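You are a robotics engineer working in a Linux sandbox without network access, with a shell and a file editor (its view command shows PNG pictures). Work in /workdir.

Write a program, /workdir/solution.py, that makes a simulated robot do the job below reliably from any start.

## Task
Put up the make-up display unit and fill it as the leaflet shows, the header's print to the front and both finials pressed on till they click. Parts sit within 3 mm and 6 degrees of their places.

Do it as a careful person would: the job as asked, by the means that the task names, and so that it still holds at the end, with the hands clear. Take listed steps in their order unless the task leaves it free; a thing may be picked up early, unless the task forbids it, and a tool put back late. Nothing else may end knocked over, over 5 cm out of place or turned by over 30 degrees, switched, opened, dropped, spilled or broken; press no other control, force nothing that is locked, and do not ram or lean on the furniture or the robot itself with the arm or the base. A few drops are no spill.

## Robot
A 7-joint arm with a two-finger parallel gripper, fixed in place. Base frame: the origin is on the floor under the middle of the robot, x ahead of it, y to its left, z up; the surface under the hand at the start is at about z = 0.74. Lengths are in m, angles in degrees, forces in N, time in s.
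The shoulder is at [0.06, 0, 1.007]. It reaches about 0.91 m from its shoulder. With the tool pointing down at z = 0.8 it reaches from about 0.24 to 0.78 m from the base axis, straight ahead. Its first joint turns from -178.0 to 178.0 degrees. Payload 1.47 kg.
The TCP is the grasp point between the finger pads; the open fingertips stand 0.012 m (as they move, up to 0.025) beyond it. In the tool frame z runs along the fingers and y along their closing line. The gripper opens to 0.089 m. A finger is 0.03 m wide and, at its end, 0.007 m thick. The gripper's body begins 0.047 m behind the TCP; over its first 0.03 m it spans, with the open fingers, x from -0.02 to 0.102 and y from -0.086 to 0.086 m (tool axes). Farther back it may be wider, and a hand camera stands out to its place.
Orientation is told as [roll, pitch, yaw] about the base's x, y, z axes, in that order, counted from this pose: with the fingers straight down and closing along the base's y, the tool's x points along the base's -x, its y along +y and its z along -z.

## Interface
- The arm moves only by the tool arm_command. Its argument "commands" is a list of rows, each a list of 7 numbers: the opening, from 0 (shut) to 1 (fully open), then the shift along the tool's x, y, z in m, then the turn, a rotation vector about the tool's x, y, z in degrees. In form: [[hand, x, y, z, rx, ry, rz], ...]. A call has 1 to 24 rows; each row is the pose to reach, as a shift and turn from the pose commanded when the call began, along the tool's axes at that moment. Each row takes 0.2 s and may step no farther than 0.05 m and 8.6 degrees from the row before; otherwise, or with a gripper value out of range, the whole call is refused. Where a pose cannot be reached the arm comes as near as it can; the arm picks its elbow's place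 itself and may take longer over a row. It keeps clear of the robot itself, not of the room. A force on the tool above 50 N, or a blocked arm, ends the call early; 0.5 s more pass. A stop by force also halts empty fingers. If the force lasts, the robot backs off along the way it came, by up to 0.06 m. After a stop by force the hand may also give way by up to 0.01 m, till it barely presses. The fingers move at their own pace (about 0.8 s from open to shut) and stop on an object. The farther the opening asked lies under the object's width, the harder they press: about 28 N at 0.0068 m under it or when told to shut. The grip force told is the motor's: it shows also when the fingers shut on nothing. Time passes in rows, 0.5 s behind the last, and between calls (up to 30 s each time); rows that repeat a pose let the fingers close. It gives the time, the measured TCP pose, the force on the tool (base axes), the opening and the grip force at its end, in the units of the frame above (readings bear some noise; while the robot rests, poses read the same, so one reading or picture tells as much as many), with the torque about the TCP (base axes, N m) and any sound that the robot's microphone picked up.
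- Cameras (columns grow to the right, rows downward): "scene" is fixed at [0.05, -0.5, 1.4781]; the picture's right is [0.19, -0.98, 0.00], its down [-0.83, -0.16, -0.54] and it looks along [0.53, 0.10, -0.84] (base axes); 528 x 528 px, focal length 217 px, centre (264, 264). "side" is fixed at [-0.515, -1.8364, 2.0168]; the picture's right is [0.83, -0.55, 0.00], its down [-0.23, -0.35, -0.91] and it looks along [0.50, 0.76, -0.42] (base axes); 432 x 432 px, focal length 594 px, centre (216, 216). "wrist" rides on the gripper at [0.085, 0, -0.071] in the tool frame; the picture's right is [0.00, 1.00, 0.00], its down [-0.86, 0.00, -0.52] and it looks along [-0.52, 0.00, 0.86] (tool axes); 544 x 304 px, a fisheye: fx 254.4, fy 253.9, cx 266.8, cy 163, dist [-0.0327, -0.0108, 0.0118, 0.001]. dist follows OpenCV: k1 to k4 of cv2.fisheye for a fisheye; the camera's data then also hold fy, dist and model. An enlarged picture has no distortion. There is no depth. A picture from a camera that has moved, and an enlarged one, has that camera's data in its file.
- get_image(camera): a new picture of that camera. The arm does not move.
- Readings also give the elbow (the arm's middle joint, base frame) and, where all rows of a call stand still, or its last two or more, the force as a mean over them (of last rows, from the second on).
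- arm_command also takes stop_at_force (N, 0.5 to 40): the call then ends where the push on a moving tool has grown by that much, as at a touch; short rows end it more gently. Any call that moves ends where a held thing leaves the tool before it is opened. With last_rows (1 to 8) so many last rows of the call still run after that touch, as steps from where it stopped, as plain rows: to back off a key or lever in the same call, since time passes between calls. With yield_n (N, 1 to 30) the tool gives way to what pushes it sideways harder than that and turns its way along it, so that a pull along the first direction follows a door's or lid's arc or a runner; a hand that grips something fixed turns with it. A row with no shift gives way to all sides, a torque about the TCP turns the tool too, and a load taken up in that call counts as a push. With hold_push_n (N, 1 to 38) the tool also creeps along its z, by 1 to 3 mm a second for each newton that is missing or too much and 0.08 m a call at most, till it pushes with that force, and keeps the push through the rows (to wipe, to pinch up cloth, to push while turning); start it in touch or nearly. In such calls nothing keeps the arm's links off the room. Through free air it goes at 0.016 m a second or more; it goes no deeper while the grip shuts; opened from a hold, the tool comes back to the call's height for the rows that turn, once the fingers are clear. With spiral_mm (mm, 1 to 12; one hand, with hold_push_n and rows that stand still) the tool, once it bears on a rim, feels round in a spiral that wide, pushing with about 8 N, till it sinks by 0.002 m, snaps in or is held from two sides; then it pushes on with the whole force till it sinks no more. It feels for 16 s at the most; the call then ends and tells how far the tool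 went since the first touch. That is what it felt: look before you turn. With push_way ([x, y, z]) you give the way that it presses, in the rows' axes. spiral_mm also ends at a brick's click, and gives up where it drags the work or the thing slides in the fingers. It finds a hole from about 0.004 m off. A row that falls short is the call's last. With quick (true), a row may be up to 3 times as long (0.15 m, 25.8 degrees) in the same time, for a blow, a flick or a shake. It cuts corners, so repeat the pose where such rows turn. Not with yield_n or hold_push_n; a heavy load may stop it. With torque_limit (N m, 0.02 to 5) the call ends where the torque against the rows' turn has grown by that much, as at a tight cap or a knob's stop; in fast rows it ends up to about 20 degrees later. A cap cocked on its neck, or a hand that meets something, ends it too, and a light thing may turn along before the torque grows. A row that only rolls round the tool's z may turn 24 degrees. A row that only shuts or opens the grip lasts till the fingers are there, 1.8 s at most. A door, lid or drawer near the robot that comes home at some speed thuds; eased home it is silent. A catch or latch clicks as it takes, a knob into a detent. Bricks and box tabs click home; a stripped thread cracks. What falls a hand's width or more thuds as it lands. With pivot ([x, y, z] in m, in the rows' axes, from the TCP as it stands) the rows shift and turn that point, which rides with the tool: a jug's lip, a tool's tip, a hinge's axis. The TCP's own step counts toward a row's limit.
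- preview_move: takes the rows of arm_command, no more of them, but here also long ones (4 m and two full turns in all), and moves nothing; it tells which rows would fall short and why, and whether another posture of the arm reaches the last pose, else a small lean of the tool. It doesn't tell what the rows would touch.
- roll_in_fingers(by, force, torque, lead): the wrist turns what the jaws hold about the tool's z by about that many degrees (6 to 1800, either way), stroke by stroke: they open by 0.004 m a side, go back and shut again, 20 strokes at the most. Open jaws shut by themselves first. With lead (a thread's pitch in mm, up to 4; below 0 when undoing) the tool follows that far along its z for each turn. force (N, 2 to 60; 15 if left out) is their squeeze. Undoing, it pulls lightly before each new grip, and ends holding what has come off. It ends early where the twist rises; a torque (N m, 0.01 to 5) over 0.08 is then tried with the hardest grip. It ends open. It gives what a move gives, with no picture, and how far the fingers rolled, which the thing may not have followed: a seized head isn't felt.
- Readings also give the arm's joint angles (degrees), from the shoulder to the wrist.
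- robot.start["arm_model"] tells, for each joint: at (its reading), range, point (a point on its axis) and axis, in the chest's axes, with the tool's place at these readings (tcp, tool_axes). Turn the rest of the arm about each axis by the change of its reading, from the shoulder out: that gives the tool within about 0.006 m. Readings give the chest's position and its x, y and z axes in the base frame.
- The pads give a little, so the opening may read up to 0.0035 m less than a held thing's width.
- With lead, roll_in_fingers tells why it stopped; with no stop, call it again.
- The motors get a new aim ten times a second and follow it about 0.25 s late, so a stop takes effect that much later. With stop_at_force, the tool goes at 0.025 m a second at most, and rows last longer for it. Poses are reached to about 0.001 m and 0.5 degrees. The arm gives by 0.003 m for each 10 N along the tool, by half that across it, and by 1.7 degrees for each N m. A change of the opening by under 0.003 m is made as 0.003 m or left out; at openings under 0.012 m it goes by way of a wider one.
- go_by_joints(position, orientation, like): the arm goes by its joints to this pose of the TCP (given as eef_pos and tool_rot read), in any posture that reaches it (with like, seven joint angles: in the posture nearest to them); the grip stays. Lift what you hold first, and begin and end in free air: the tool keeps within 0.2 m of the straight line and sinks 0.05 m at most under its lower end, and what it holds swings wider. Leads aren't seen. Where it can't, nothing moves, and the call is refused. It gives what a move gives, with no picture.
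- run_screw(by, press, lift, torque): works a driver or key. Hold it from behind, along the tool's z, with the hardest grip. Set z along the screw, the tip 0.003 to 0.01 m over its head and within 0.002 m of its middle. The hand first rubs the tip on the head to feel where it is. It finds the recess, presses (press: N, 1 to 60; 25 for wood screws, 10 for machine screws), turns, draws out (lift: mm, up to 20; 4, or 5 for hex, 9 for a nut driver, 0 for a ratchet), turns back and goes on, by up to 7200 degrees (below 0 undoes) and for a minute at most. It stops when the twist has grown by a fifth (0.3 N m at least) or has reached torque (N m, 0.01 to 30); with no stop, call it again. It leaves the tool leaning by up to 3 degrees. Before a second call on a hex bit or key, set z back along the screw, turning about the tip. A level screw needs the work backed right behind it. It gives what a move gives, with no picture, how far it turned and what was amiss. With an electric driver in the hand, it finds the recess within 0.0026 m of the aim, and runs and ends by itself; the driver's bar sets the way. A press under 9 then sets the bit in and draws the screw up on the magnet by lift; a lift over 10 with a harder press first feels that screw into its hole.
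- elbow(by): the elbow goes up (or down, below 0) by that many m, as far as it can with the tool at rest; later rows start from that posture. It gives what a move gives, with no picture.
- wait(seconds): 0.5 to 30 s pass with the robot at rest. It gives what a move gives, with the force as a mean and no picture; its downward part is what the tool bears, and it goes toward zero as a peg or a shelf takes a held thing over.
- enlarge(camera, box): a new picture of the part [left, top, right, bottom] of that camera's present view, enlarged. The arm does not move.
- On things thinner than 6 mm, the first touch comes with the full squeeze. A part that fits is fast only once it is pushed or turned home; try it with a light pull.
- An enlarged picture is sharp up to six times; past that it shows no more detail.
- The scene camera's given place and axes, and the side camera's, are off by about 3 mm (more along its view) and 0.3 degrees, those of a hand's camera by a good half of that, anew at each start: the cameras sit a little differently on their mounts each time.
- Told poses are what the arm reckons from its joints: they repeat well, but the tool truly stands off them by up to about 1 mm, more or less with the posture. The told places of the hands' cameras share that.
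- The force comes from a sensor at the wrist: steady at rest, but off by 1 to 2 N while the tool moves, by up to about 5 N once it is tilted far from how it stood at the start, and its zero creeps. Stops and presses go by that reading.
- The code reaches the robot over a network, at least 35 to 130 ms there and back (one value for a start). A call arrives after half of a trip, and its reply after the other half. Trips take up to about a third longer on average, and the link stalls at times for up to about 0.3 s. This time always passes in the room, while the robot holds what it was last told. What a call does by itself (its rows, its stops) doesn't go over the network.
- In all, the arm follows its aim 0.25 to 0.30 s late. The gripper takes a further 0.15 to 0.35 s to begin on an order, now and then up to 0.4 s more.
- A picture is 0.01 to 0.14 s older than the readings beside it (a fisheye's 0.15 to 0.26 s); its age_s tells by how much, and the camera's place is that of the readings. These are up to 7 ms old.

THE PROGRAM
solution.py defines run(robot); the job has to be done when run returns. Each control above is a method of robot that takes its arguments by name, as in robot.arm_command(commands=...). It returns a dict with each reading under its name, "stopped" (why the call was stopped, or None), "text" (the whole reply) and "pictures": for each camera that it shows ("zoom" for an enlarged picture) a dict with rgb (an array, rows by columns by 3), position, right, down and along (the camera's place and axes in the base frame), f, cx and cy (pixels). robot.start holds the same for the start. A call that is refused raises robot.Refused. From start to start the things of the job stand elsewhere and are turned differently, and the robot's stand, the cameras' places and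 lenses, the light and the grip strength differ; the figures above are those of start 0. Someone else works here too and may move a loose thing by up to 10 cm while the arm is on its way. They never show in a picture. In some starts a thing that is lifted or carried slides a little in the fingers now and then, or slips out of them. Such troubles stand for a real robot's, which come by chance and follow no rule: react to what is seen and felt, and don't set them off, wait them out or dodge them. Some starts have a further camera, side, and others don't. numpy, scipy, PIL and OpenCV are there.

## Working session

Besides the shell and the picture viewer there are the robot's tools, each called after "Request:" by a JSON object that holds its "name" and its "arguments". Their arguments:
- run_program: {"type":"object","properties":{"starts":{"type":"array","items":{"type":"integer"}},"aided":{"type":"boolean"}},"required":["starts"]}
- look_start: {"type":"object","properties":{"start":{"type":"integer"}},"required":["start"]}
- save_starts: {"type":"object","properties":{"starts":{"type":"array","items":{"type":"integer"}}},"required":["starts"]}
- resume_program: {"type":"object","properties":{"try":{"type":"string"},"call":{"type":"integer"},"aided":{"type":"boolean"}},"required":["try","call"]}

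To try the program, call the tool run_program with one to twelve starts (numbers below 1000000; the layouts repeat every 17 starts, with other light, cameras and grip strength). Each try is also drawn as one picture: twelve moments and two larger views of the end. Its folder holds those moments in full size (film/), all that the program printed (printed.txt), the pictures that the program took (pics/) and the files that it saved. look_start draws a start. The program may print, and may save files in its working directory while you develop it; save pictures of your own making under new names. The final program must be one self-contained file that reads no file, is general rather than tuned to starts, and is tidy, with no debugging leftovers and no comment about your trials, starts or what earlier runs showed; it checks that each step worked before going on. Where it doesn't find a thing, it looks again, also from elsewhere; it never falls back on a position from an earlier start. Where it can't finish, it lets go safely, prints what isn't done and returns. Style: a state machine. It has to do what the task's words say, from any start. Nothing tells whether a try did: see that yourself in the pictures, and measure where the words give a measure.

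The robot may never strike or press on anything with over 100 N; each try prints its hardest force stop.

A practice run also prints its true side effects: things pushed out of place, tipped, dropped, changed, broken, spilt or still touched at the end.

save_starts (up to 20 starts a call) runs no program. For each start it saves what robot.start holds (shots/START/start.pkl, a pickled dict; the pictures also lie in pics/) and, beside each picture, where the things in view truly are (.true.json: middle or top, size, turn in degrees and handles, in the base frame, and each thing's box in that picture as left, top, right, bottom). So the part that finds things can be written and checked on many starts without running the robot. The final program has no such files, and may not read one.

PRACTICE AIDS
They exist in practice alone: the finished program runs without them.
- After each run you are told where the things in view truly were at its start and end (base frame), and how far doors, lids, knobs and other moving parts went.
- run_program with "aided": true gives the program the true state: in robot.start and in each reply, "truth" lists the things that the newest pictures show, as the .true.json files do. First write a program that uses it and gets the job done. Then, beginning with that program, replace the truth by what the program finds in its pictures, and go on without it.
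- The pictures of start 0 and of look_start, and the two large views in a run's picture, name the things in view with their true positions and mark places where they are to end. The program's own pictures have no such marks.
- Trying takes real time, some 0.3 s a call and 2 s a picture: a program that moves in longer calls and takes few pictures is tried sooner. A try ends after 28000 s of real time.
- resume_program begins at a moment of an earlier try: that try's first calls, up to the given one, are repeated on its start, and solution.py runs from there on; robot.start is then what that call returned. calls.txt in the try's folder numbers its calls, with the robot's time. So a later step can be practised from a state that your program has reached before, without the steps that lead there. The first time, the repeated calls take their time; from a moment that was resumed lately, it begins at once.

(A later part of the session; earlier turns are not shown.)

```bash
cd /workdir && cat src/45_scene.py src/50_reach.py
```

```text
# ------------------------------------------------------------- the whole scene

FIXTURES = [("base", "base"), ("leaflet", "leaflet"), ("first mat", "mat"), ("second mat", "mat")]
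SEARCH_ORDER = ["base", "leaflet", "mat", "header", "post", "rail", "pot", "bottle", "lipstick", "finial"]
DULL_PAINTS = ("beige", "brown")  # looked for last, when what resembles them is accounted for
HEAP_CELL = 0.005
NEAR = (2, 2, 2, 3, 3, 3)  # slack of a thing that should be where it was


def inventory():
    things = ([Thing(name, SHAPES[kind], np.eye(4)) for name, kind in FIXTURES]
              + [Thing(seat.name, SHAPES[seat.kind], np.eye(4), seat.paint) for seat in SEATS])
    return sorted(things, key=lambda t: (SEARCH_ORDER.index(t.kind), t.paint in DULL_PAINTS))


def equal_turns(shape, step=15):
    """The turns about its own z that leave a shape as it is."""
    return turn(np.arange(0, 360, 360 / shape.symmetry if shape.symmetry else step)[:, None] * Z)


def turned_like(shape, frame, model):
    """The pose that equals frame for this shape and is turned most like the model."""
    if not shape.symmetry:
        return pose(place_of(frame), (turn(swing(model[:3, 2], frame[:3, 2])) @ model)[:3, :3])
    frames = frame @ equal_turns(shape)
    return frames[(frames[:, :3, 0] @ model[:3, 0]).argmax()]


def upright(frame):
    return pose(place_of(frame), (turn(swing(frame[:3, 2], Z)) @ frame)[:3, :3])


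def paint_seen(thing, colours, others):
    """What share of the thing's visible main colour the pictures bear out, and how much of it is in view."""
    points, normals, paints = thing.shape.skin
    main = paints == thing.shape.solids[0].paint
    points, normals = apply(thing.pose, points[main]), normals[main] @ thing.pose[:3, :3].T
    agree = seen = 0.0
    for c in colours:
        sight = unit(c.view.eye - points)
        pixels = c.view.project(points)
        areas = np.maximum(dot(sight, normals), 0) * c.view.inside(pixels)
        if areas.any():
            areas *= ~c.view.hidden(points + sight * 2 * MM, others) * (1 - c.view.sample(c.like("glare"), pixels))
            agree += areas @ c.view.sample(c.like(thing.paint or thing.shape.solids[0].paint), pixels)
            seen += areas.sum()
    return agree / max(seen, 1e-6), seen


def print_contrast(header, views):
    """How much the brightness varies over the face of the header that should bear the print."""
    grid = np.stack(np.meshgrid(spread(80, 2), -2, 62 + spread(28, 2)), -1).reshape(-1, 3) * MM
    points, spreads = apply(header.pose, grid), []
    for view in views:
        pixels = view.project(points)
        shown = view.inside(pixels) & ~view.hidden(points, [])
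        if shown.mean() > 0.5 and unit(header.middle - view.eye) @ header.pose[:3, 1] > 0.2:
            shades = view.sample(view.shade, pixels[shown]).mean(-1)
            spreads.append(np.median(shades) - np.percentile(shades, 4))
    return min(spreads, default=None)


class Scene:
    """What is known of the table and the things on it."""

    def __init__(self):
        self.things, self.table, self.grey = {}, None, None
        self.heap = np.zeros((0, 3))
        self.rng = np.random.default_rng(0)

    def put(self, thing):
        self.things[thing.name] = thing

    def besides(self, *names):
        return [thing for name, thing in self.things.items() if name not in names]

    def missing(self):
        return [thing for thing in inventory() if thing.name not in self.things]

    # ---- seats

    def carriers(self, seat):
        """The things that a seat is in; none while they aren't in place themselves."""
        if seat.carrier == "base":
            return [self.things["base"]]
        names = {"rail": ["rail"], "posts": ["left post", "right post"],
                 "post": [seat.name.replace("finial", "post")]}[seat.carrier]
        carriers = [self.occupant(s) for s in SEATS if s.name in names]
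        return carriers if all(carriers) else []

    def seat_pose(self, seat):
        """Where a part stands when it is home."""
        frames = [turned_like(c.shape, c.pose, self.things["base"].pose) for c in self.carriers(seat)]
        if not frames:
            return None
        mouths = [apply(frame, seat.mouth[None])[0] for frame in frames]
        across = mouths[-1] - mouths[0] if len(frames) > 1 else frames[0][:3, 0]
        return pose(np.mean(mouths, axis=0) - seat.depth * Z) @ turn(bearing(across) * Z)

    def occupant(self, seat, distance=3 * MM, angle=6):
        """The part that sits in a seat, if it is the right one."""
        goal = self.seat_pose(seat)
        for thing in self.things.values() if goal is not None else ():
            if (thing.kind, thing.paint) == (seat.kind, seat.paint):
                off = apart(turned_like(thing.shape, thing.pose, goal), goal)
                if off[0] < distance and off[1] < angle:
                    return thing
        return None

    # ---- recognition

    def _colours(self, views):
        self.grey = table_grey(views)
        colours = [Colours(view, self.grey) for view in views]
        self.table = table_extent(colours)
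        for c in colours:
            c.keep_to(self.table)
        return colours

    def find_base(self, views):
        colours = self._colours(views)
        result = search(inventory()[0], colours, [], self.table, self.rng)
        if result:
            self.put(result.thing)
        return self.things.get("base")

    def recognise(self, views):
        """Brings everything up to date with these pictures of the whole table."""
        colours = self._colours(views)
        results = [self._confirm(thing, colours) for thing in self.things.values()]
        self.things = {}
        for result in filter(None, results):
            self._accept(result.thing, colours)
        for thing in self.missing():
            results = [self._confirm(thing.at(frame), colours, SURE_FIT) for frame in self._likely_poses(thing)]
            result = (max(filter(None, results), key=edge_merit, default=None)
                      or search(thing, colours, self.besides(), self.table, self.rng))
            if result:
                self._accept(result.thing, colours)
        self._find_holders()
        self._find_heap(colours)

    def _confirm(self, thing, colours, share=GOOD_FIT):
        if thing.kind == "leaflet":
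            return Fit(thing, 1, 1, 1) if np.greater(*np.multiply(colour_score(thing, thing.pose, colours), (1, 0.4))) else None
        others = self.besides(thing.name)
        views = [c.view for c in colours if c.view.fisheye is None]
        result = fit(thing, views, others, 0.004, NEAR if may_tumble(thing.shape) else (3, 3, 0.5, 0.2, 0.2, 2))
        good = (convincing(result, share) and (thing.kind == 'header' or paint_seen(result.thing, colours, others)[0] > 0.15)
                and not overlaps(result.thing, others))
        return result if good else None

    def _accept(self, thing, colours):
        views = [c.view for c in colours if c.view.fisheye is None]
        if may_tumble(thing.shape):
            thing = self.settled(thing, views)
        if thing.kind == "header":
            other_way = thing.at(thing.pose @ turn(180 * Z))
            front, back = print_contrast(thing, views), print_contrast(other_way, views)
            if (0.1 if back is None else back) > (0.1 if front is None else front):
                thing = other_way
        self.put(thing)
        for c in colours:
            c.cover(thing)

    def settled(self, thing, views):
        """A thing that stands about flat on the table or on a mat is put flat on it."""
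        foot = thing.corners[thing.shape.corners[:, 2] < MM]
        for level in (TABLE_Z, TABLE_Z + MAT_TOP * MM):
            if thing.tilt < 8 and np.abs(foot[:, 2] - level).max() < 2.5 * MM:
                flat = shifted(upright(thing.pose), (level - thing.pose[2, 3]) * Z)
                return fit(thing.at(flat), views, self.besides(thing.name), 0.002, (2, 2, 0.2, 0.1, 0.1, 3)).thing
        return thing

    def _holder_poses(self, kind):
        """For each mat and way round: where it would hold a post or the header."""
        places = {"post": POST_HOLDERS, "header": [HEADER_STAND]}.get(kind, [])
        return [(mat.at(frame), frame @ pose(np.array([*place, MAT_TOP]) * MM))
                for mat in self.things.values() if mat.kind == "mat"
                for frame in mat.pose @ equal_turns(mat.shape) for place in places]

    def _likely_poses(self, thing):
        seated = [self.seat_pose(seat) for seat in SEATS
                  if (seat.kind, seat.paint) == (thing.kind, thing.paint) and "base" in self.things]
        return [frame for _, frame in self._holder_poses(thing.kind)] + [f for f in seated if f is not None]

    def _find_holders(self):
        for thing in self.besides():
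            for mat, frame in self._holder_poses(thing.kind):
                if apart(frame, thing.pose)[0] < 0.01:
                    self.put(Thing(mat.name, HOLDER_MAT, mat.pose))

    def _find_heap(self, colours):
        """The top of the space that the cloth may fill: no view shows anything else through it."""
        masks = []
        for c in colours:
            cloth = cv2.morphologyEx(c.like("cloth") * c.free, cv2.MORPH_CLOSE, c.window(0.04))
            masks.append(np.maximum(cloth, 1 - c.free))
        axes = [np.arange(low, high, HEAP_CELL) for low, high in AREA.T + [[0, 0.15], [0, 0]]]
        ground = np.stack([*np.meshgrid(*axes), np.full((len(axes[1]), len(axes[0])), TABLE_Z + HEAP_CELL)], -1)
        share, seen = paint_share(ground, "cloth", colours)
        patches, _ = ndimage.label(ndimage.binary_opening((share > 0.5) & (seen > 0.5), iterations=2))
        large = (np.bincount(patches.ravel()) * HEAP_CELL ** 2 > 0.005)[patches] & (patches > 0)
        columns = ground[ndimage.binary_dilation(ndimage.binary_fill_holes(large), iterations=4)]
        self.heap = np.zeros((0, 3))
        if len(columns):
            points = columns[:, None] + np.arange(0, 0.13, HEAP_CELL)[:, None] * Z
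            against = 0
            for c, mask in zip(colours, masks):
                against = against + (c.view.sample(mask, c.view.project(points)) < 0.15)
            self.heap = points[np.logical_and.accumulate(against < 2, axis=1)]


def calibrate(base, views, others, mount):
    """The camera's true place on the hand, from pictures of the base with the hand turned about its axis."""
    start, level = mount, base.pose[2, 3]
    prior = 1 / np.r_[10 * MM, 10 * MM, 0.3 * MM, np.radians([0.2, 0.2, 5]), [2 * MM] * 3, np.radians([0.2] * 3)] ** 2
    for reach in np.array([5, 4, 3, 2, 1.5, 1, 1, 1]) * MM:
        drift = inverse(start) @ mount
        drift = np.r_[0, 0, base.pose[2, 3] - level, np.radians(swing(Z, base.pose[:3, 2])),
                      place_of(drift), np.radians(turn_of(drift))]
        left, right = np.diag(prior), -prior * drift
        for view in views:
            view.camera = view.tool @ mount
            match = match_edges(view, base, visible_outline(view, base, others), reach)
            rows, _ = edge_equations(match, base.middle, reach / 2)
            camera_rows, weights = edge_equations(match, view.eye, reach / 2)
            rows = np.hstack([rows, -camera_rows @ np.kron(np.eye(2), view.camera[:3, :3])])
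            left += 4 * rows.T @ (rows * weights[:, None])
            right += 4 * rows.T @ (weights * match.offsets)
        step = np.linalg.solve(left, right)
        base = base.at(nudged(base.pose, step[:6], base.middle))
        mount = mount @ nudged(np.eye(4), step[6:], np.zeros(3))
    return mount


# ------------------------------------------------------------- the arm's reach

SHOULDER = np.array([0.06, 0, 1.007])
UPPER_ARM, FOREARM = np.array([0.293, 0.0525]), np.array([0.3425, 0.0775])  # along and across
WRIST_BACK, WRIST_ASIDE = 0.247, 0.076
STRETCH = (0.26, 0.641)  # from the shoulder to the wrist
FINGERS_DOWN = pose(axes=np.diag([-1.0, 1, -1]))
Posture = namedtuple("Posture", "angles stretch wrist")


def posture(tool):
    """The arm's joint angles for tool poses, with the elbow up."""
    z = tool[..., :3, 2]
    flange = place_of(tool) - WRIST_BACK * z - SHOULDER
    upper, lower = np.linalg.norm(UPPER_ARM), np.linalg.norm(FOREARM)
    bends = np.arctan2(*UPPER_ARM[::-1]), np.arctan2(*FOREARM[::-1])
    forearm = unit(flange * [1, 1, 0])
    for _ in range(12):
        aside = unit(forearm - dot(forearm, z)[..., None] * z)
        wrist = flange - WRIST_ASIDE * aside
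        stretch, q1 = np.linalg.norm(wrist, axis=-1), np.arctan2(wrist[..., 1], wrist[..., 0])
        q2 = (np.arccos(wrist[..., 2] / stretch) - bends[0]
              - np.arccos(np.clip((upper ** 2 + stretch ** 2 - lower ** 2) / (2 * upper * stretch), -1, 1)))
        q4 = np.arccos(np.clip((stretch ** 2 - upper ** 2 - lower ** 2) / (2 * upper * lower), -1, 1)) + sum(bends)
        forearm = np.sin(q2 + q4)[..., None] * heading(np.degrees(q1)) + np.cos(q2 + q4)[..., None] * Z
    axis4, axis6 = heading(np.degrees(q1) + 90), unit(np.cross(forearm, z))
    q5 = np.arctan2(dot(np.cross(axis4, axis6), forearm), dot(axis4, axis6))
    q6 = np.arccos(np.clip(dot(forearm, z), -1, 1))
    q7 = np.arctan2(-dot(aside, tool[..., :3, 1]), dot(aside, tool[..., :3, 0]))
    return Posture(np.degrees(np.stack([q1, q2, 0 * q1, q4, q5, q6, q7], -1)), stretch, wrist + SHOULDER)


def reachable(tool, spare=0.0):
    """Whether the arm gets there; spare (0 to 1) keeps it further from its limits."""
    angles, stretch, _ = posture(tool)
    return ((stretch > STRETCH[0] + 0.02 * spare) & (stretch < STRETCH[1] - 0.004 * spare)
            & (np.abs(angles[..., 4]) < 110 - 15 * spare) & (np.abs(angles[..., 5] - 90) < 75 - 7 * spare)
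            & (np.abs(angles[..., 6]) < 160 - 15 * spare))


def leaning(lean, twist):
    """The tool's turn from its lean off the vertical (a rotation vector) and its twist about that."""
    return turn(lean) @ turn(np.multiply.outer(twist, Z)) @ FINGERS_DOWN


def lean_and_twist(tool):
    """The twist is counted so that going from one to another never winds the last joint up."""
    lean = swing(-Z, tool[:3, 2])
    outward = bearing(place_of(tool) - SHOULDER)
    return lean, outward + (bearing((turn(-lean) @ tool)[:3, 1]) - 90 - outward) % 360


def line(start, goal, step, angle):
    """Poses on the straight way to a goal, without the start."""
    (lean_a, twist_a), (lean_b, twist_b) = lean_and_twist(start), lean_and_twist(goal)
    way = place_of(goal) - place_of(start)
    count = int(max(np.linalg.norm(way) / step, np.hypot(np.linalg.norm(lean_b - lean_a), twist_b - twist_a) / angle))
    s = np.arange(1, count + 2) / (count + 1)
    return shifted(leaning(lean_a + np.outer(s, lean_b - lean_a), twist_a + s * (twist_b - twist_a)),
                   place_of(start) + np.outer(s, way))


def looking(eye, target, top):
    """The tool pose that has the camera at eye looking at target, with the picture's top toward a bearing."""
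    along = unit(np.subtract(target, eye))
    right = unit(np.cross(along, heading(top)))
    return pose(eye, np.column_stack([right, np.cross(along, right), along])) @ inverse(CAMERA_MOUNT)


# --------------------------------------------------------- room for the hand

CELL = 0.001
MAP = np.array([[0.1, -0.8], [1.15, 0.8]])
# Room to the side and underneath (mm) and what having it is worth. The first is a must.
GRADES = [(1, 1, 0), (2.5, 1.2, 3), (4, 1.2, 2), (7, 1.5, 1.2), (11, 2, 0.6)]
BODY_ROOM = 4 * MM  # more room under all but the fingers
TRAVEL_ROOM = [(22, 20), (11, 10)]
WRIST_RADIUS = 0.065


def cells(points):
    return np.clip(np.rint((points[..., :2] - MAP[0]) / CELL), 0, np.rint((MAP[1] - MAP[0]) / CELL)).astype(np.int32)


@lru_cache(maxsize=100)
def top_view(thing):
    """The cells that a thing covers and the heights of its top there."""
    low, high = cells(thing.corners.min(0) - CELL), cells(thing.corners.max(0) + CELL) + 1
    grid = np.moveaxis(np.mgrid[low[0]:high[0], low[1]:high[1]], 0, -1) * CELL + MAP[0]
    back, sky = inverse(thing.pose), 2.0
    starts = apply(back, np.c_[grid.reshape(-1, 2), np.full(grid.size // 2, sky)])
    heights = sky - thing.shape.first_hit(starts, -back[:3, 2])
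    return np.s_[low[0]:high[0], low[1]:high[1]], heights.reshape(grid.shape[:2]).astype(np.float32)


@lru_cache(maxsize=None)
def surface(shape):
    """Points all over a shape, closer together near its origin's level."""
    points = []
    for s in shape.solids:
        step = np.clip(0.06 * (abs(s.centre[2]) + s.half.max()), 3.5 * MM, 10 * MM)
        ticks = [np.linspace(-1, 1, int(2 * h / step) + 2) for h in s.half]
        grid = np.stack(np.meshgrid(*ticks), -1).reshape(-1, 3)
        grid = grid[np.abs(grid).max(1) == 1]
        if s.round:
            grid[:, :2] /= np.maximum(np.hypot(*grid.T[:2]), 1)[:, None]
        points.append(s.centre + s.half * grid)
    points = np.vstack(points)
    return points[shape.distance(points) > -0.2 * MM]


@lru_cache(maxsize=None)
def hand_points(opening, shut):
    """Points on the hand as it goes from one opening to another."""
    fingers = surface(hand_shape(shut))
    return np.vstack([surface(hand_shape(opening)), fingers[fingers[:, 2] > -0.015]])


class Relief:
    """How high things stand over each spot of the table. What is above that has a free way up."""

    def __init__(self, scene, *left_out):
        heights = np.full(cells(MAP[1]) + 1, TABLE_Z, np.float32)
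        np.maximum.at(heights, tuple(cells(scene.heap).T), scene.heap[:, 2])
        heights = cv2.dilate(heights, np.ones((round(HEAP_CELL / CELL),) * 2))
        for thing in scene.besides(*left_out):
            window, top = top_view(thing)
            heights[window] = np.maximum(heights[window], top)
        self._grown = {0: heights}

    def grown(self, radius):
        """The heights with everything widened by a radius in mm."""
        if radius not in self._grown:
            known = max(r for r in self._grown if r < radius)
            more = min(radius - known, 6)
            ticks = np.arange(-int(more), int(more) + 1)
            disc = np.hypot(ticks, ticks[:, None]) <= more + 0.3
            self._grown[known + more] = cv2.dilate(self._grown[known], disc.astype(np.uint8))
            return self.grown(radius)
        return self._grown[radius]

    def lack(self, tools, points, rooms, extra=0.0):
        """For each room (side, under) and pose: by how much the points would have to rise to have it."""
        maps, out = [self.grown(side) for side, *_ in rooms], []
        for chunk in np.array_split(tools, len(tools) // 100 + 1):
            world = apply(chunk, points)
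            index = cells(world) @ np.array([maps[0].shape[1], 1], np.int32)
            out.append([(heights.take(index) - world[..., 2] + extra).max(-1) + room[1] * MM
                        for heights, room in zip(maps, rooms)])
        return np.concatenate(out, axis=1)

    def grade(self, tools, points):
        """A mark for the room that the hand has at these poses; -inf where it has none."""
        roomy = self.lack(tools, points, GRADES, BODY_ROOM * (points[:, 2] < -0.02)) < 0
        wrists = posture(tools).wrist
        free = wrists[:, 2] - WRIST_RADIUS > self.grown(50)[tuple(cells(wrists).T)]
        return np.where(roomy[0] & free, np.array(GRADES)[:, 2] @ roomy, -np.inf)

    def route(self, start, goal, points):
        """Poses from above the start to above the goal that take the points over everything; or None."""
        middle = (place_of(start) + place_of(goal)) / 2
        (_, twist_a), (_, twist_b) = lean_and_twist(start), lean_and_twist(goal)
        detours = [shifted(leaning(np.zeros(3), (twist_a + twist_b) / 2),
                           heading(bearing(middle)) * out + middle[2] * Z) for out in (0.5, 0.6, 0.42)]
        for room in TRAVEL_ROOM:
            for stops in [[start, goal]] + [[start, detour, goal] for detour in detours]:
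                path = np.concatenate([start[None]] + [line(a, b, 0.012, 4) for a, b in zip(stops, stops[1:])])
                path[:, 2, 3] = arch(path[:, 2, 3] + np.maximum(self.lack(path, points, [room])[0], 0))
                if reachable(path).all() and np.abs(np.diff(posture(path).angles, axis=0)).max() < 45:
                    return path
        return None


def arch(heights):
    """The lowest curve without a dip that lies over the heights."""
    i, j, k = np.ogrid[(slice(len(heights)),) * 3]
    chords = heights[j] + (heights[k] - heights[j]) * (i - j) / np.maximum(k - j, 1)
    return np.where((j <= i) & (i <= k), chords, 0).max((1, 2))
```

```bash
cd /workdir && cat src/55_plan.py src/60_arm.py
```

```text
# ------------------------------------------------------------ planning grasps

# A way to take a kind of thing (mm): the bearing of the closing line and the width along it, the heights
# between which the pads bear, how far under the top the fingertips may end, and shifts to the side.
Purchase = namedtuple("Purchase", "bearing width span depths offsets")
PURCHASES = {
    "rail": [Purchase(90, 35, (0, 31), (13, 18), (0, -15, 15, -30, 30))],
    "lipstick": [Purchase(0, 19, (35, 73), (14, 24, 32, 40), (0,))],
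    "bottle": [Purchase(0, 22.6, (60, 86), (16, 25, 33), (0,)), Purchase(0, 29, (3, 53), (55, 65, 75), (0,))],
    "pot": [Purchase(0, 37, (1, 24), (10, 12, 18), (0,))],
    "post": [Purchase(90, 18, (0, 134), (24, 36, 55), (0,)), Purchase(0, 22, (0, 134), (24, 36, 55), (0,))],
    "header": [Purchase(b, 4, (0, 99), (22, 32), (0, -20, 20, -40, 40)) for b in (90, 270)],
    "finial": [Purchase(0, 24.5, (0.5, 14.4), (15, 17.5), (0,))],
}
PAD_HALF, PAD_LENGTH = 13.5 * MM, 35 * MM
SLACK_OPENING = 9 * MM  # how much wider than the thing the fingers open
LOOK_HEIGHT = 0.045
STEADY_LEAN = 30  # a part goes into its seat only if the fingers lean on it no more than this

Hold = namedtuple("Hold", "grip width lean cost")  # grip: the tool's pose in the thing's axes
Move = namedtuple("Move", "thing hold pick place seat mark")  # without a seat the thing is only set down


def opening_for(hold):
    return max(hold.width + SLACK_OPENING, 15 * MM)


def hand_around(hold):
    return hand_points(opening_for(hold), hold.width)


@lru_cache(maxsize=None)
def holds(kind):
    """All the ways to have a kind of thing between the pads."""
    shape, found = SHAPES[kind], []
    for bearing_, width, span, depths, offsets in PURCHASES[kind]:
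        hand, tip = surface(hand_shape(width * MM)), fingertip(width * MM)
        top = pose(shape.height * Z) @ turn((bearing_ - 90) * Z) @ FINGERS_DOWN
        leans = range(-30, 31, 15) if len(offsets) > 1 else range(-135, 136, 15)
        for lean, over, depth, offset in product(leans, (15.5, 11, 7), depths, offsets):
            if over < 15.5 and (lean == 0 or len(offsets) > 1):
                continue
            cos, sin = np.abs(heading(lean)[:2])
            fingertips = np.array([offset + np.sign(lean) * (over - 15.5 * cos), 0, depth - 15.5 * sin]) * MM
            grip = top @ pose(fingertips) @ turn(lean * Y) @ pose(-tip * Z)
            axis = np.outer(np.arange(*span), Z * MM) + offset * MM * top[:3, 0]
            x, _, z = apply(inverse(grip), axis).T
            contact = axis[(np.abs(x) < PAD_HALF) & (z < tip) & (z > tip - PAD_LENGTH)]
            room = shape.distance(apply(grip, hand)) - np.where(hand[:, 2] < tip - PAD_LENGTH - 5 * MM, 5 * MM, -MM)
            if len(contact) >= 7 and room.min() > 0:
                lever = np.linalg.norm((contact.mean(0) - shape.middle) * [1, 1, sin])
                found.append(Hold(grip, width * MM, abs(lean), 12 / min(len(contact), 24) + lever / 0.02))
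    return found


def approach(tool, height):
    """The tool's pose this far back on its way down, which runs between the fingers' faces."""
    closing = tool[..., :3, 1]
    return shifted(tool, height * unit(Z - closing[..., 2:] * closing))


def marks(tools, points, relief, carried=None):
    """How good these poses are for the hand to come down to; -inf for those that it can't."""
    out = np.full(len(tools), -np.inf)
    lean, slope = angle_between(tools[:, :3, 2], -Z), np.abs(angle_between(tools[:, :3, 1], Z) - 90)
    index = np.flatnonzero((lean < 95) & (slope < 25) & reachable(tools, 1))
    out[index] = np.minimum(relief.grade(tools[index], points),
                            relief.grade(approach(tools[index], 0.02), points[::3]))
    index = np.flatnonzero(np.isfinite(out))
    rise = relief.lack(tools[index], np.vstack([points[::3]] + ([] if carried is None else [carried])),
                       TRAVEL_ROOM[-1:])[0]
    out[index[~reachable(approach(tools[index], np.maximum(rise, LOOK_HEIGHT)[:, None]), 0.5)]] = -np.inf
    angles, stretch, _ = posture(tools)
    return (out - lean / 20 - slope / 8 - (np.abs(angles[:, 6]) / 110) ** 2
            - np.maximum(stretch - 0.6, 0) * 20 - np.maximum(np.abs(angles[:, 4]) - 45, 0) / 30)


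def best_pose(frames, hold, shape, relief):
    """The best of the tool poses that have this hold on a thing at one of the frames, and its mark."""
    tools = frames @ hold.grip
    grades = marks(tools, hand_around(hold), relief, apply(inverse(hold.grip), surface(shape)[::3]))
    return tools[grades.argmax()], grades.max()


def picks(thing, relief, leans):
    """(mark, hold, tool pose) for each hold that can be had on the thing as it is."""
    frame = thing.pose
    if not thing.shape.symmetry and thing.tilt > 1:
        frame = turned_like(thing.shape, frame, pose(axes=np.column_stack(
            [level := unit(np.cross(Z, frame[:3, 2])), np.cross(frame[:3, 2], level), frame[:3, 2]])))
    found = []
    for hold in holds(thing.kind):
        if leans[0] <= hold.lean <= leans[1]:
            tool, mark = best_pose(frame @ equal_turns(thing.shape), hold, thing.shape, relief)
            if np.isfinite(mark):
                found.append((mark - hold.cost, hold, tool))
    return found


def best_move(thing, options, frames, relief, seat=None):
    """The best way to take the thing by one of the options to one of the frames; or None."""
    best = None
    for mark, hold, pick in sorted(options, key=lambda option: -option[0]):
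        if best and mark + sum(grade[2] for grade in GRADES) < best.mark:
            break
        place, more = best_pose(frames, hold, thing.shape, relief)
        if np.isfinite(more) and (best is None or mark + more > best.mark):
            best = Move(thing, hold, pick, place, seat, mark + more)
    return best


def free_spots(scene, relief, near, radius, count=6):
    """Flat places on the table or a mat with much room around them."""
    coarse, every = relief.grown(4)[::5, ::5], 5 * CELL
    spots = np.dstack([np.moveaxis(np.indices(coarse.shape), 0, -1) * every + MAP[0], coarse])
    inside = ((spots[..., :2] > scene.table[0] + 0.03) & (spots[..., :2] < scene.table[1] - 0.03)).all(-1)
    low = coarse < TABLE_Z + (MAT_TOP + 2) * MM
    even = cv2.morphologyEx(coarse, cv2.MORPH_GRADIENT, np.ones((3, 3))) < 2 * MM
    flat = ndimage.distance_transform_edt(inside & low & even) * every > radius + 0.012
    out = np.linalg.norm(spots[..., :2] - SHOULDER[:2], axis=-1)
    worth = (np.minimum(ndimage.distance_transform_edt(low) * every, 0.09) - 0.5 * np.maximum(np.abs(out - 0.48) - 0.12, 0)
             - 0.1 * np.linalg.norm(spots - near, axis=-1))
    spots, worth, picked = spots[flat], worth[flat], []
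    while len(picked) < count and len(spots):
        picked.append(spots[worth.argmax()])
        far = np.linalg.norm(spots - picked[-1], axis=1) > 0.08
        spots, worth = spots[far], worth[far]
    return np.reshape(picked, (-1, 3))


def resting_poses(thing, scene, relief, lying):
    """Poses in which the thing may be set down, standing or lying."""
    shape = thing.shape
    stances = turn(90 * X) @ turn(np.arange(0, 360, 90)[:, None] * Z) if lying else np.eye(4)[None]
    frames = (turn(np.arange(0, 360, 20)[:, None] * Z)[:, None] @ stances @ pose(-shape.middle)).reshape(-1, 4, 4)
    frames[:, 2, 3] -= lowest(shape, frames)
    radius = np.linalg.norm(apply(frames[0], shape.corners)[:, :2], axis=1).max()
    return (pose(free_spots(scene, relief, thing.middle, radius))[:, None] @ frames).reshape(-1, 4, 4)


def plan_seating(scene, thing, seat):
    relief = Relief(scene, thing.name)
    options = [(mark - hold.lean / 10, hold, pick) for mark, hold, pick in picks(thing, relief, (0, STEADY_LEAN))]
    return best_move(thing, options, scene.seat_pose(seat) @ equal_turns(thing.shape), relief, seat)


def plan_setting_down(scene, thing, lying=False):
    relief = Relief(scene, thing.name)
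    return best_move(thing, picks(thing, relief, (0, 180)), resting_poses(thing, scene, relief, lying), relief)


# ------------------------------------------------------------- moving the arm

ROW_STEP, ROW_TURN, MOST_ROWS = 0.046, 8.0, 24
ELBOW_DRIFT = 35  # of the third joint, before the posture is put right


class Trouble(Exception):
    """Something isn't as it should be; the text says what."""


class Arm:
    def __init__(self, robot):
        self.robot, self.reply, self.mount = robot, robot.start, CAMERA_MOUNT
        self.opening = FULL_OPENING
        self._lens = None

    @property
    def tool(self):
        axes = Rotation.from_euler("xyz", self.reply["tool_rot"], degrees=True).as_matrix()
        return pose(self.reply["eef_pos"], axes) @ FINGERS_DOWN

    @property
    def width(self):
        return self.reply["gripper_width"]

    def rows(self, poses, **options):
        """One call through these poses; tells whether it got to the last one unhindered."""
        steps = inverse(self.tool) @ np.asarray(poses)
        rows = np.c_[np.full(len(steps), self.opening / FULL_OPENING), place_of(steps), turn_of(steps)]
        self.reply = self.robot.arm_command(commands=rows.tolist(), **options)
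        distance, angle = apart(self.tool, poses[-1])
        return not self.reply["stopped"] and distance < 0.006 and angle < 2.5

    def follow(self, path, step=ROW_STEP, rest=0, **options):
        """Goes along a path of poses that lie close together."""
        while True:
            picked, last = [], self.tool
            while len(picked) < MOST_ROWS - rest and len(path):
                distance, angle = apart(last, path[:60])
                count = max(1, np.logical_and.accumulate((distance <= step) & (angle <= ROW_TURN)).sum())
                last, path = path[count - 1], path[count:]
                picked.append(last)
            if not self.rows(picked + [last] * rest * (not len(path)), **options):
                return False
            if not len(path):
                return True

    def _path(self, stops, step):
        stops = [self.tool, *stops]
        return np.concatenate([line(a, b, step, 2) for a, b in zip(stops, stops[1:])])

    def go(self, *stops, rest=0, step=ROW_STEP):
        """Goes straight from stop to stop in free air."""
        if not self.follow(self._path(stops, step / 4), step, rest):
            raise Trouble(f"the arm didn't get where it should ({self.reply['stopped'] or 'it fell short'})")

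    def feel(self, stops, force, step):
        """Creeps from stop to stop till it is there or touches; tells whether it touched."""
        self.follow(self._path(stops, 0.99 * step), step, stop_at_force=force)
        return bool(self.reply["stopped"])

    def worm_down(self, force):
        """Pushes down, feeling round for the hole if it bears on a rim."""
        tool = self.tool
        self.rows([tool] * 4, hold_push_n=force, spiral_mm=3, push_way=(-tool[2, :3]).tolist())

    def grip(self, opening):
        self.opening = opening
        self.rows([self.tool])

    def jump(self, goal):
        """Goes by the joints into the posture that the plans count on. Needs free air."""
        angles = Rotation.from_matrix((goal @ FINGERS_DOWN)[:3, :3]).as_euler("xyz", degrees=True)
        try:
            self.reply = self.robot.go_by_joints(position=place_of(goal).tolist(), orientation=angles.tolist(),
                                                 like=posture(goal).angles.tolist())
        except self.robot.Refused:
            pass

    def keep_elbow_up(self):
        """Straight moves let the elbow wander, till the joints reach their ends."""
        if abs(self.reply["joint angles"][2]) > ELBOW_DRIFT:
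            self.reply = self.robot.elbow(by=0.2)

    def wide_view(self):
        self._lens = self.robot.get_image(camera="wrist")["pictures"]["wrist"]
        return View(self._lens, self.width, self.mount)

    def close_view(self, points=None, margin=15):
        """An enlarged picture that takes in the points, or else the whole middle of the view."""
        wide = View(self._lens, self.width, self.mount)
        wide.camera = self.tool @ self.mount
        size = np.array(wide.rgb.shape[1::-1])
        half, centre = size.min() // 2 - 2, wide.centre
        if points is not None:
            pixels = np.clip(wide.project(points), 0, size)
            half = min(half, max(48, np.ptp(pixels, axis=0).max() / 2 + margin))
            centre = (pixels.min(0) + pixels.max(0)) / 2
        centre = np.clip(centre, half, size - half)
        box = [int(v) for v in (*(centre.round() - int(half)), *(centre.round() + int(half)))]
        return View(self.robot.enlarge(camera="wrist", box=box)["pictures"]["zoom"], self.width, self.mount)
```

```bash
cd /workdir && cat src/70_job.py; cat dev/rec.py dev/trace.py lg.sh dev/ed.py
```

```text
# -------------------------------------------------------------------- the job

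# Where the camera stands for the survey and what it looks at.
SURVEY = [((0.47, -0.42), (0.51, -0.42)), ((0.42, -0.20), (0.45, -0.20)), ((0.55, -0.05), (0.55, -0.05)),
          ((0.43, 0.17), (0.45, 0.17)), ((0.47, 0.42), (0.51, 0.40)), ((0.66, 0.44), (0.66, 0.36)),
          ((0.78, 0.14), (0.66, 0.17)), ((0.78, -0.14), (0.62, -0.14)), ((0.71, -0.38), (0.61, -0.37))]
SURVEY_HEIGHT, CLEAR_HEIGHT = 1.15, 1.1
CALIBRATION = [(1.02, -110), (0.93, -110), (0.93, -40), (0.93, 40), (0.93, 110), (1.02, 110)]  # height, twist
HOVER = 0.005  # of a part's foot over the mouth of its seat
TOUCH = 6.0
HOME = 2 * MM  # how far over its seat's floor a part may seem to stop
MOST_SETBACKS, MOST_LOOKS, MOST_TROUBLES = 5, 3, 25
ROOMY = 8.0  # a move with this mark is taken without looking for a better one


class State(Enum):
    START = auto()
    SURVEY = auto()
    CHOOSE = auto()
    APPROACH = auto()
    GRASP = auto()
    CARRY = auto()
    ALIGN = auto()
    INSERT = auto()
    SET_DOWN = auto()
    RELEASE = auto()
    RECOVER = auto()
    FINISH = auto()
    DONE = auto()


class Job:
    """Each state has the method of its name, which does its work and gives the next state."""

    def __init__(self, robot):
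        self.arm, self.scene = Arm(robot), Scene()
        self.move = None  # what is being done
        self.grip = None  # the tool's pose in the axes of the thing that it holds
        self.surveyed = False  # nothing was touched since the last survey
        self.setbacks = Counter()
        self.troubles = 0

    def run(self):
        state = State.START
        while state is not State.DONE:
            try:
                state = getattr(self, state.name.lower())()
            except (Trouble, self.arm.robot.Refused) as trouble:
                print(f"{state.name.lower()}: {trouble}")
                self.troubles += 1
                if self.move:
                    self.setbacks[self.move.thing.name] += 1
                state = State.DONE if state is State.FINISH else State.RECOVER

    # ---- states

    def start(self):
        tool = self.arm.tool
        self.arm.rows(shifted(tool, np.outer(np.arange(1, 9) / 8, Z) * max(CLEAR_HEIGHT - tool[2, 3], 0)))
        self.arm.jump(self.survey_poses(0)[0])
        return State.SURVEY

    def survey(self):
        scene, views = self.scene, []
        for attempt in range(MOST_LOOKS):
            views = views[-2 * len(SURVEY):] + self.look_around(attempt)
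            if "base" not in scene.things:
                self.calibrate(views)
            scene.recognise(views)
            if all(self.setbacks[thing.name] >= MOST_SETBACKS for thing in scene.missing()):
                break
        for thing in scene.missing():
            self.setbacks[thing.name] = MOST_SETBACKS
        self.surveyed = True
        return State.CHOOSE if "base" in scene.things else State.FINISH

    def choose(self):
        scene, self.move = self.scene, None
        empty = [seat for seat in SEATS if not scene.occupant(seat)]
        placed = [scene.occupant(seat) for seat in SEATS]
        loose = [t for t in scene.besides() if t not in placed and self.setbacks[t.name] < MOST_SETBACKS]
        for step in sorted({seat.step for seat in empty}):
            pairs = [(thing, seat) for seat in empty if seat.step == step and scene.carriers(seat)
                     for thing in loose if (thing.kind, thing.paint) == (seat.kind, seat.paint)]
            self.move = self.plan(pairs)
            if self.move:
                self.surveyed = False
                return State.APPROACH
            if pairs and not self.surveyed:
                return State.SURVEY
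        return State.FINISH if self.surveyed else State.SURVEY

    def approach(self):
        arm, move = self.arm, self.move
        self.travel(approach(move.pick, LOOK_HEIGHT), opening_for(move.hold))
        self.watch()
        for _ in range(MOST_LOOKS):
            old = self.scene.things[move.thing.name]
            thing = self.locate(old, arm.close_view(old.corners, 25))
            self.move = move = move._replace(thing=thing, pick=thing.pose @ inverse(old.pose) @ move.pick)
            height = arm.tool[2, 3] - move.pick[2, 3]
            if height < 2 * LOOK_HEIGHT and apart(old.pose, thing.pose)[0] < 3 * MM:
                break
            self.check_room(move.pick)
            arm.go(approach(move.pick, height), approach(move.pick, LOOK_HEIGHT), step=0.03, rest=2)
        return State.GRASP

    def grasp(self):
        arm, (thing, hold, pick, *_) = self.arm, self.move
        top = thing.corners[:, 2].max() - pick[2, 3] + fingertip(arm.opening)
        above = approach(pick, min(top + 0.012, arm.tool[2, 3] - pick[2, 3]))
        arm.go(approach(pick, arm.tool[2, 3] - pick[2, 3]), above, step=0.02)
        if arm.feel([above, pick], TOUCH, 0.005):
            raise Trouble(f"the hand met something on its way down to the {thing.name}")
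        off = inverse(pick) @ arm.tool
        arm.grip(0)
        if not self.has(hold):
            arm.grip(opening_for(hold))
            raise Trouble(f"the fingers didn't close on the {thing.name}")
        self.grip = hold.grip @ pose(place_of(off) * [1, 0, 1]) @ turn(turn_of(off) * Y)
        del self.scene.things[thing.name]
        return State.CARRY

    def carry(self):
        arm, seat = self.arm, self.move.seat
        arm.go(shifted(arm.tool, 0.025 * Z), step=0.008)
        self.check_hold()
        self.travel(shifted(self.goal(), ((seat.depth if seat else 0) + HOVER) * Z))
        self.watch()
        return State.ALIGN if seat else State.SET_DOWN

    def align(self):
        arm, seat = self.arm, self.move.seat
        for _ in range(2 * MOST_LOOKS):
            self.look_at_seat()
            hover = shifted(self.goal(), (seat.depth + HOVER) * Z)
            distance, angle = apart(self.held.pose, hover @ inverse(self.grip))
            if distance < 1.5 * MM and angle < 0.7:
                return State.INSERT
            self.check_room(self.goal())
            arm.go(shifted(hover, max(arm.tool[2, 3] - hover[2, 3], HOVER) * Z), hover, step=0.012, rest=2)
        raise Trouble(f"the {self.move.thing.name} didn't come to rest over its seat")

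    def insert(self):
        arm, seat, goal = self.arm, self.move.seat, self.goal()
        arm.feel([shifted(goal, (seat.depth + HOVER - MM) * Z), shifted(goal, -12 * MM * Z)], TOUCH, 0.002)
        print(f"{seat.name}: {(arm.tool[2, 3] - goal[2, 3]) / MM:.1f}")
        if arm.tool[2, 3] - goal[2, 3] > HOME:
            arm.worm_down(38 if seat.kind == "finial" else 12)
            print(f"  {(arm.tool[2, 3] - goal[2, 3]) / MM:.1f}")
        return State.RELEASE

    def set_down(self):
        arm = self.arm
        self.look_at_held(arm.close_view(self.held.corners))
        goal = self.goal()
        self.check_room(goal)
        arm.go(shifted(goal, (arm.tool[2, 3] - goal[2, 3]) * Z), shifted(goal, 2 * HOVER * Z), step=0.02)
        touched = arm.feel([shifted(goal, 8 * MM * Z), shifted(goal, -4 * MM * Z)], 3, 0.0015)
        if not touched or arm.tool[2, 3] - goal[2, 3] > 4 * MM:
            raise Trouble(f"the {self.move.thing.name} didn't meet the ground where it should")
        return State.RELEASE

    def release(self):
        arm, move = self.arm, self.move
        self.check_hold()
        self.scene.put(self.held)
        self.grip = None
        arm.grip(opening_for(move.hold))
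        thing = self.scene.things[move.thing.name]
        rise = thing.corners[:, 2].max() - arm.tool[2, 3] + fingertip(arm.opening) + 0.015
        arm.go(shifted(arm.tool, max(rise, 0.03) * Z), step=0.012, rest=2)
        self.locate(thing, arm.close_view(thing.corners, 25), [self.seat_pose()] if move.seat else [])
        if not (move.seat and self.scene.occupant(move.seat)):
            self.setbacks[thing.name] += 1
        return State.CHOOSE

    def recover(self):
        if self.grip is not None and self.has(self.move.hold):
            return State.FINISH
        self.grip = self.move = None
        return State.SURVEY if self.troubles < MOST_TROUBLES else State.FINISH

    def finish(self):
        undone = [seat.name for seat in SEATS if "base" not in self.scene.things or not self.scene.occupant(seat)]
        print("Not in place: " + ", ".join(undone) if undone else "The display unit is up and filled.")
        self.travel(self.survey_poses(0)[2], FULL_OPENING)
        return State.DONE

    # ---- planning

    def plan(self, pairs):
        """The next move for one of these things and seats: into the seat, else a turn on the way to it."""
        moves = []
        for thing, seat in pairs:
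            moves += filter(None, [plan_seating(self.scene, thing, seat)])
            if moves and moves[-1].mark > ROOMY:
                break
        for lying in (False, True):
            moves = moves or [move for thing in dict(pairs) if thing.tilt > 10 or not lying
                              if (move := plan_setting_down(self.scene, thing, lying))]
        return max(moves, key=lambda move: move.mark, default=None)

    def seat_pose(self):
        move = self.move
        frame = self.scene.seat_pose(move.seat)
        if frame is None:
            raise Trouble(f"what carries the {move.seat.name} isn't in place")
        return turned_like(move.thing.shape, frame, move.place @ inverse(move.hold.grip))

    def goal(self):
        """The tool's pose when the held thing is where it is going. A slight tilt is left as it is."""
        move = self.move
        frame = self.seat_pose() if move.seat else move.place @ inverse(move.hold.grip)
        tilt = swing(frame[:3, 2], self.held.pose[:3, 2])
        if np.linalg.norm(tilt) < 0.6 and apart(frame, self.held.pose)[0] < 0.12:
            frame = pose(place_of(frame), (turn(tilt) @ frame)[:3, :3])
        return frame @ self.grip

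    def check_room(self, tool):
        relief = Relief(self.scene, self.move.thing.name)
        if relief.lack(tool[None], hand_around(self.move.hold), [(0, 0)]).max() > 0:
            raise Trouble(f"there is no room for the hand at the {self.move.thing.name}")

    # ---- moving

    @property
    def held(self):
        return self.move.thing.at(self.arm.tool @ inverse(self.grip))

    def has(self, hold):
        return max(hold.width - 4.5 * MM, 0.3 * MM) < self.arm.width < hold.width + 2 * MM

    def check_hold(self):
        if not self.has(self.move.hold):
            raise Trouble(f"the {self.move.thing.name} slipped out of the fingers")

    def travel(self, goal, opening=None):
        """Takes the hand, and what it holds, over everything to a pose straight above the goal."""
        arm = self.arm
        points = hand_points(round(arm.width, 3), round(arm.width if opening is None else opening, 3))
        if self.grip is not None:
            points = np.vstack([points, apply(inverse(self.grip), surface(self.move.thing.shape))])
        path = Relief(self.scene).route(arm.tool, goal, points[::2])
        if path is None:
            raise Trouble("the arm has no free way there")
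        if apart(arm.tool, path[0])[0] > 0.005:
            arm.go(path[0], step=0.03)
        arm.keep_elbow_up()
        arm.opening = arm.opening if opening is None else opening
        arm.go(*path[1:], rest=2)

    # ---- looking

    @staticmethod
    def survey_poses(attempt):
        """Later attempts look from a little to the side."""
        aside = 0.05 * (0, 1, -1)[attempt]
        poses = [looking([x - abs(aside) * (x > 0.6), y + aside, SURVEY_HEIGHT], [*target, TABLE_Z + 0.02],
                         0.3 * bearing(np.array([x, y]))) for (x, y), target in SURVEY]
        return [p for p in poses if reachable(p)]

    def look_around(self, attempt):
        poses, views = self.survey_poses(attempt), []
        first = int(apart(self.arm.tool, np.array(poses))[0].argmin())
        for tool in poses[first:] + poses[:first]:
            self.travel(tool, FULL_OPENING)
            views += [self.arm.wide_view(), self.arm.close_view()]
        return views

    def calibrate(self, views):
        """Finds the base and, from pictures of it, the camera's true place on the hand."""
        arm, base = self.arm, self.scene.find_base(views)
        if base:
            close = []
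            for height, twist in CALIBRATION:
                place = np.r_[base.middle[:2], height]
                self.travel(shifted(leaning(np.zeros(3), bearing(place - SHOULDER) + 180 + twist), place))
                close.append(arm.close_view(base.corners))
            arm.mount = calibrate(base, close, [], arm.mount)
            for view in views:
                view.camera = view.tool @ arm.mount

    def watch(self):
        """Checks that the things in sight still are where they were."""
        held = [] if self.grip is None else [self.held]
        colours = [Colours(self.arm.wide_view(), self.scene.grey)]

    def locate(self, thing, view, alternatives=()):
        """Brings a thing's pose up to date from a close picture."""
        others = self.scene.besides(thing.name) + ([] if self.grip is None else [self.held])
        results = []
        for frame, reach in product([thing.pose, *alternatives], (0.002, 0.005)):
            flat = thing.at(frame).tilt < 1.5
            results.append(fit(thing.at(upright(frame) if flat else frame), [view], others, reach,
                               (3, 3, 0.4, 0.2, 0.2, 3) if flat else (3, 3, 1, 2, 2, 3)))
        result = first_or_better(results)
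        if not convincing(result):
            raise Trouble(f"the {thing.name} isn't where it was")
        self.scene.put(result.thing)
        return result.thing

    def look_at_held(self, view):
        """Brings the grip up to date: a thing may slide and turn between the pads."""
        self.check_hold()
        thing = self.move.thing.at(view.tool @ inverse(self.grip))
        result = first_or_better([fit(thing, [view], [], reach, (slide, 0.5, slide, 0.5, slide, 0.5), view.tool[:3, :3])
                                  for reach, slide in ((0.002, 0.5), (0.005, 4), (0.012, 10))])
        if convincing(result):
            self.grip = inverse(result.thing.pose) @ view.tool

    def look_at_seat(self):
        """Sees the held part and what carries its seat in the same picture."""
        seat, held = self.move.seat, self.held
        mouth = held.at(shifted(self.goal() @ inverse(self.grip), seat.depth * Z))
        view = self.arm.close_view(np.vstack([held.corners, mouth.corners]), 20)
        self.look_at_held(view)
        for carrier in self.scene.carriers(seat):
            self.locate(carrier, view)


def run(robot):
    Job(robot).run()
import time as _time, pickle as _pickle, traceback as _tb
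_log=open('log.txt','w')
def note(*a): print(*a,file=_log,flush=True)
np.set_printoptions(precision=4,suppress=True,linewidth=220)
class _Rec:
    def __init__(s,r): s._r=r; s.start=r.start; s.Refused=r.Refused; s.n=0; s.truth={}
    def __getattr__(s,name):
        def call(**kw):
            s.n+=1
            try: r=getattr(s._r,name)(**kw)
            except s.Refused as e: note(f'#{s.n} {name} REFUSED {e}'); raise
            if name in('get_image','enlarge'): note(f'#{s.n} {name} {kw.get("box","")}')
            else:
                o={k:v for k,v in kw.items() if k not in('commands','like')}
                if 'commands' in kw: o['n']=len(kw['commands']); o['last']=np.round(kw['commands'][-1],4).tolist()
                extra=[l for l in r['text'].split('\n') if not l.startswith(('t:','eef_pos','tool_rot','wrist_force','moment','gripper_','joint angles','elbow','chest'))]
                note(f'#{s.n} {name} {o} -> t{r["t"]} p{r["eef_pos"]} r{r["tool_rot"]} F{r["wrist_force"]} w{r["gripper_width"]} q{[round(x) for x in r["joint angles"]]} stop={r["stopped"]} | {" ".join(extra)}')
            return r
        return call
_run=run
def run(robot):
    try: _run(_Rec(robot))
    except Exception: note(_tb.format_exc()); print('EXC',_tb.format_exc()[-300:])
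import os as _os
_os.makedirs('dbg',exist_ok=True)
def _desc(P): return f'{(place_of(P)*1000).round(1)} tilt {angle_between(P[:3,2],Z):.1f} yaw {bearing(P[:3,0]):.1f}'
def _overlay(view,things,others=()):
    im=view.rgb.copy()
    for t in things:
        idx=visible_outline(view,t,[o for o in list(things)+list(others) if o.name!=t.name])
        if not len(idx): continue
        m=match_edges(view,t,idx,0.001)
        for p,s,o,px in zip(view.project(m.points),m.strength,m.offsets,m.pixel):
            cv2.circle(im,tuple(int(round(x*16)) for x in p),16,(0,255,0) if s>0.3 and abs(o)<max(0.0005,px) else (255,0,0),-1,cv2.LINE_AA,4)
    return im
def _save(job,tag,im): cv2.imwrite(f'dbg/{job.arm.robot.n:04d}_{tag.replace(" ","_")}.jpg',im[...,::-1],[cv2.IMWRITE_JPEG_QUALITY,88])
def _pack(sc): return ({n:(t.kind,t.pose,t.paint,t.shape is HOLDER_MAT) for n,t in sc.things.items()},sc.table,sc.heap)
def _snap(job):
    m=job.move
    return dict(scene=_pack(job.scene),grey=job.scene.grey,mount=job.arm.mount,grip=job.grip,opening=job.arm.opening,tool=job.arm.tool,width=job.arm.width,
        move=m and dict(thing=(m.thing.name,m.thing.kind,m.thing.pose,m.thing.paint),hold=tuple(m.hold),pick=m.pick,place=m.place,seat=m.seat and m.seat.name))
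def _wrap_state(name):
    f=getattr(Job,name)
    def g(self):
        note(f'== {name} after #{self.arm.robot.n} '+(self.move.thing.name if self.move else ''))
        _pickle.dump(_snap(self),open(f'dbg/{self.arm.robot.n:04d}_{name}.pkl','wb')); t0=_time.process_time()
        try: r=f(self)
        except Trouble as e: note('!! TROUBLE',e); raise
        if name=='choose' and self.move:
            m=self.move; note(f'   plan {m.thing.name} -> {m.seat and m.seat.name} mark {m.mark:.1f} lean {m.hold.lean} w {m.hold.width} grip {(place_of(m.hold.grip)*1000).round(0)} q7 {posture(m.pick).angles[6]:.0f}/{posture(m.place).angles[6]:.0f} cpu {_time.process_time()-t0:.1f}')
        if name=='survey':
            d=inverse(CAMERA_MOUNT)@self.arm.mount; note('   mount',(place_of(d)*1000).round(2),turn_of(d).round(2),'cpu %.0f'%(_time.process_time()-t0),'missing',[t.name for t in self.scene.missing()])
            for t in self.scene.besides(): note('    ',t.name,_desc(t.pose))
        return r
    setattr(Job,name,g)
for _s in State:
    if _s is not State.DONE: _wrap_state(_s.name.lower())
_locate=Job.locate
def locate(self,thing,view,*a,**k):
    held=[] if self.grip is None else [self.held]; new=thing
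    try: new=_locate(self,thing,view,*a,**k); return new
    finally:
        o=self.scene.besides(thing.name)+held; r=fit(new,[view],o,0.001,(.01,)*6)
        note(f'   locate {thing.name} {_desc(new.pose)} moved {((new.middle-thing.middle)*1000).round(1)} share {r.share:.2f}/{r.weakest:.2f}/{r.amount:.0f}')
        _save(self,thing.name,_overlay(view,[new]+held,o))
Job.locate=locate
_lah=Job.look_at_held
def look_at_held(self,view):
    g=self.grip; _lah(self,view); t=self.move.thing.at(view.tool@inverse(self.grip)); r=fit(t,[view],[],0.001,(.01,)*6)
    d=inverse(self.grip)@g; note(f'   held foot shift {((place_of(inverse(self.grip))-place_of(inverse(g)))*1000).round(2)} turn {turn_of(d).round(2)} share {r.share:.2f}/{r.weakest:.2f}/{r.amount:.0f}')
    if not self.move.seat: _save(self,'held',_overlay(view,[t]))
Job.look_at_held=look_at_held
_vinit=View.__init__
def _vi(self,picture,opening,mount): _vinit(self,picture,opening,mount); self.picture=picture
View.__init__=_vi
_recog=Scene.recognise; _nrec=[0]
def recognise(self,views):
    _nrec[0]+=1; _pickle.dump(dict(pics=[v.picture for v in views],mount=inverse(views[0].tool)@views[0].camera,scene=_pack(self)),open(f'dbg/survey{_nrec[0]}.pk','wb')); _recog(self,views)
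Scene.recognise=recognise
#!/bin/sh
# usage: lg.sh run from to  (call numbers)
awk -v a=$2 -v b=$3 '/^#/{n=substr($1,2)+0} n>=a&&n<=b' /workdir/runs/$1/log.txt | grep -v -e get_image -e enlarge | sed "s/'last': //; s/arm_command //; s/joints allow a turn about the tool's z of: \[[^]]*\]//; s/stop=None//; s/mean force/mF/" | cut -c1-${4:-260}
def sub(p,*pairs):
    p='/workdir/'+(p if '/' in p else 'src/'+p); s=open(p).read()
    for a,b in zip(pairs[::2],pairs[1::2]):
        assert a in s,(p,a); s=s.replace(a,b)
    open(p,'w').write(s)
def between(p,a,b,new):
    p='/workdir/'+(p if '/' in p else 'src/'+p); s=open(p).read(); i=s.index(a); j=s.index(b,i) if b else len(s)
    open(p,'w').write(s[:i]+new+s[j:])
```

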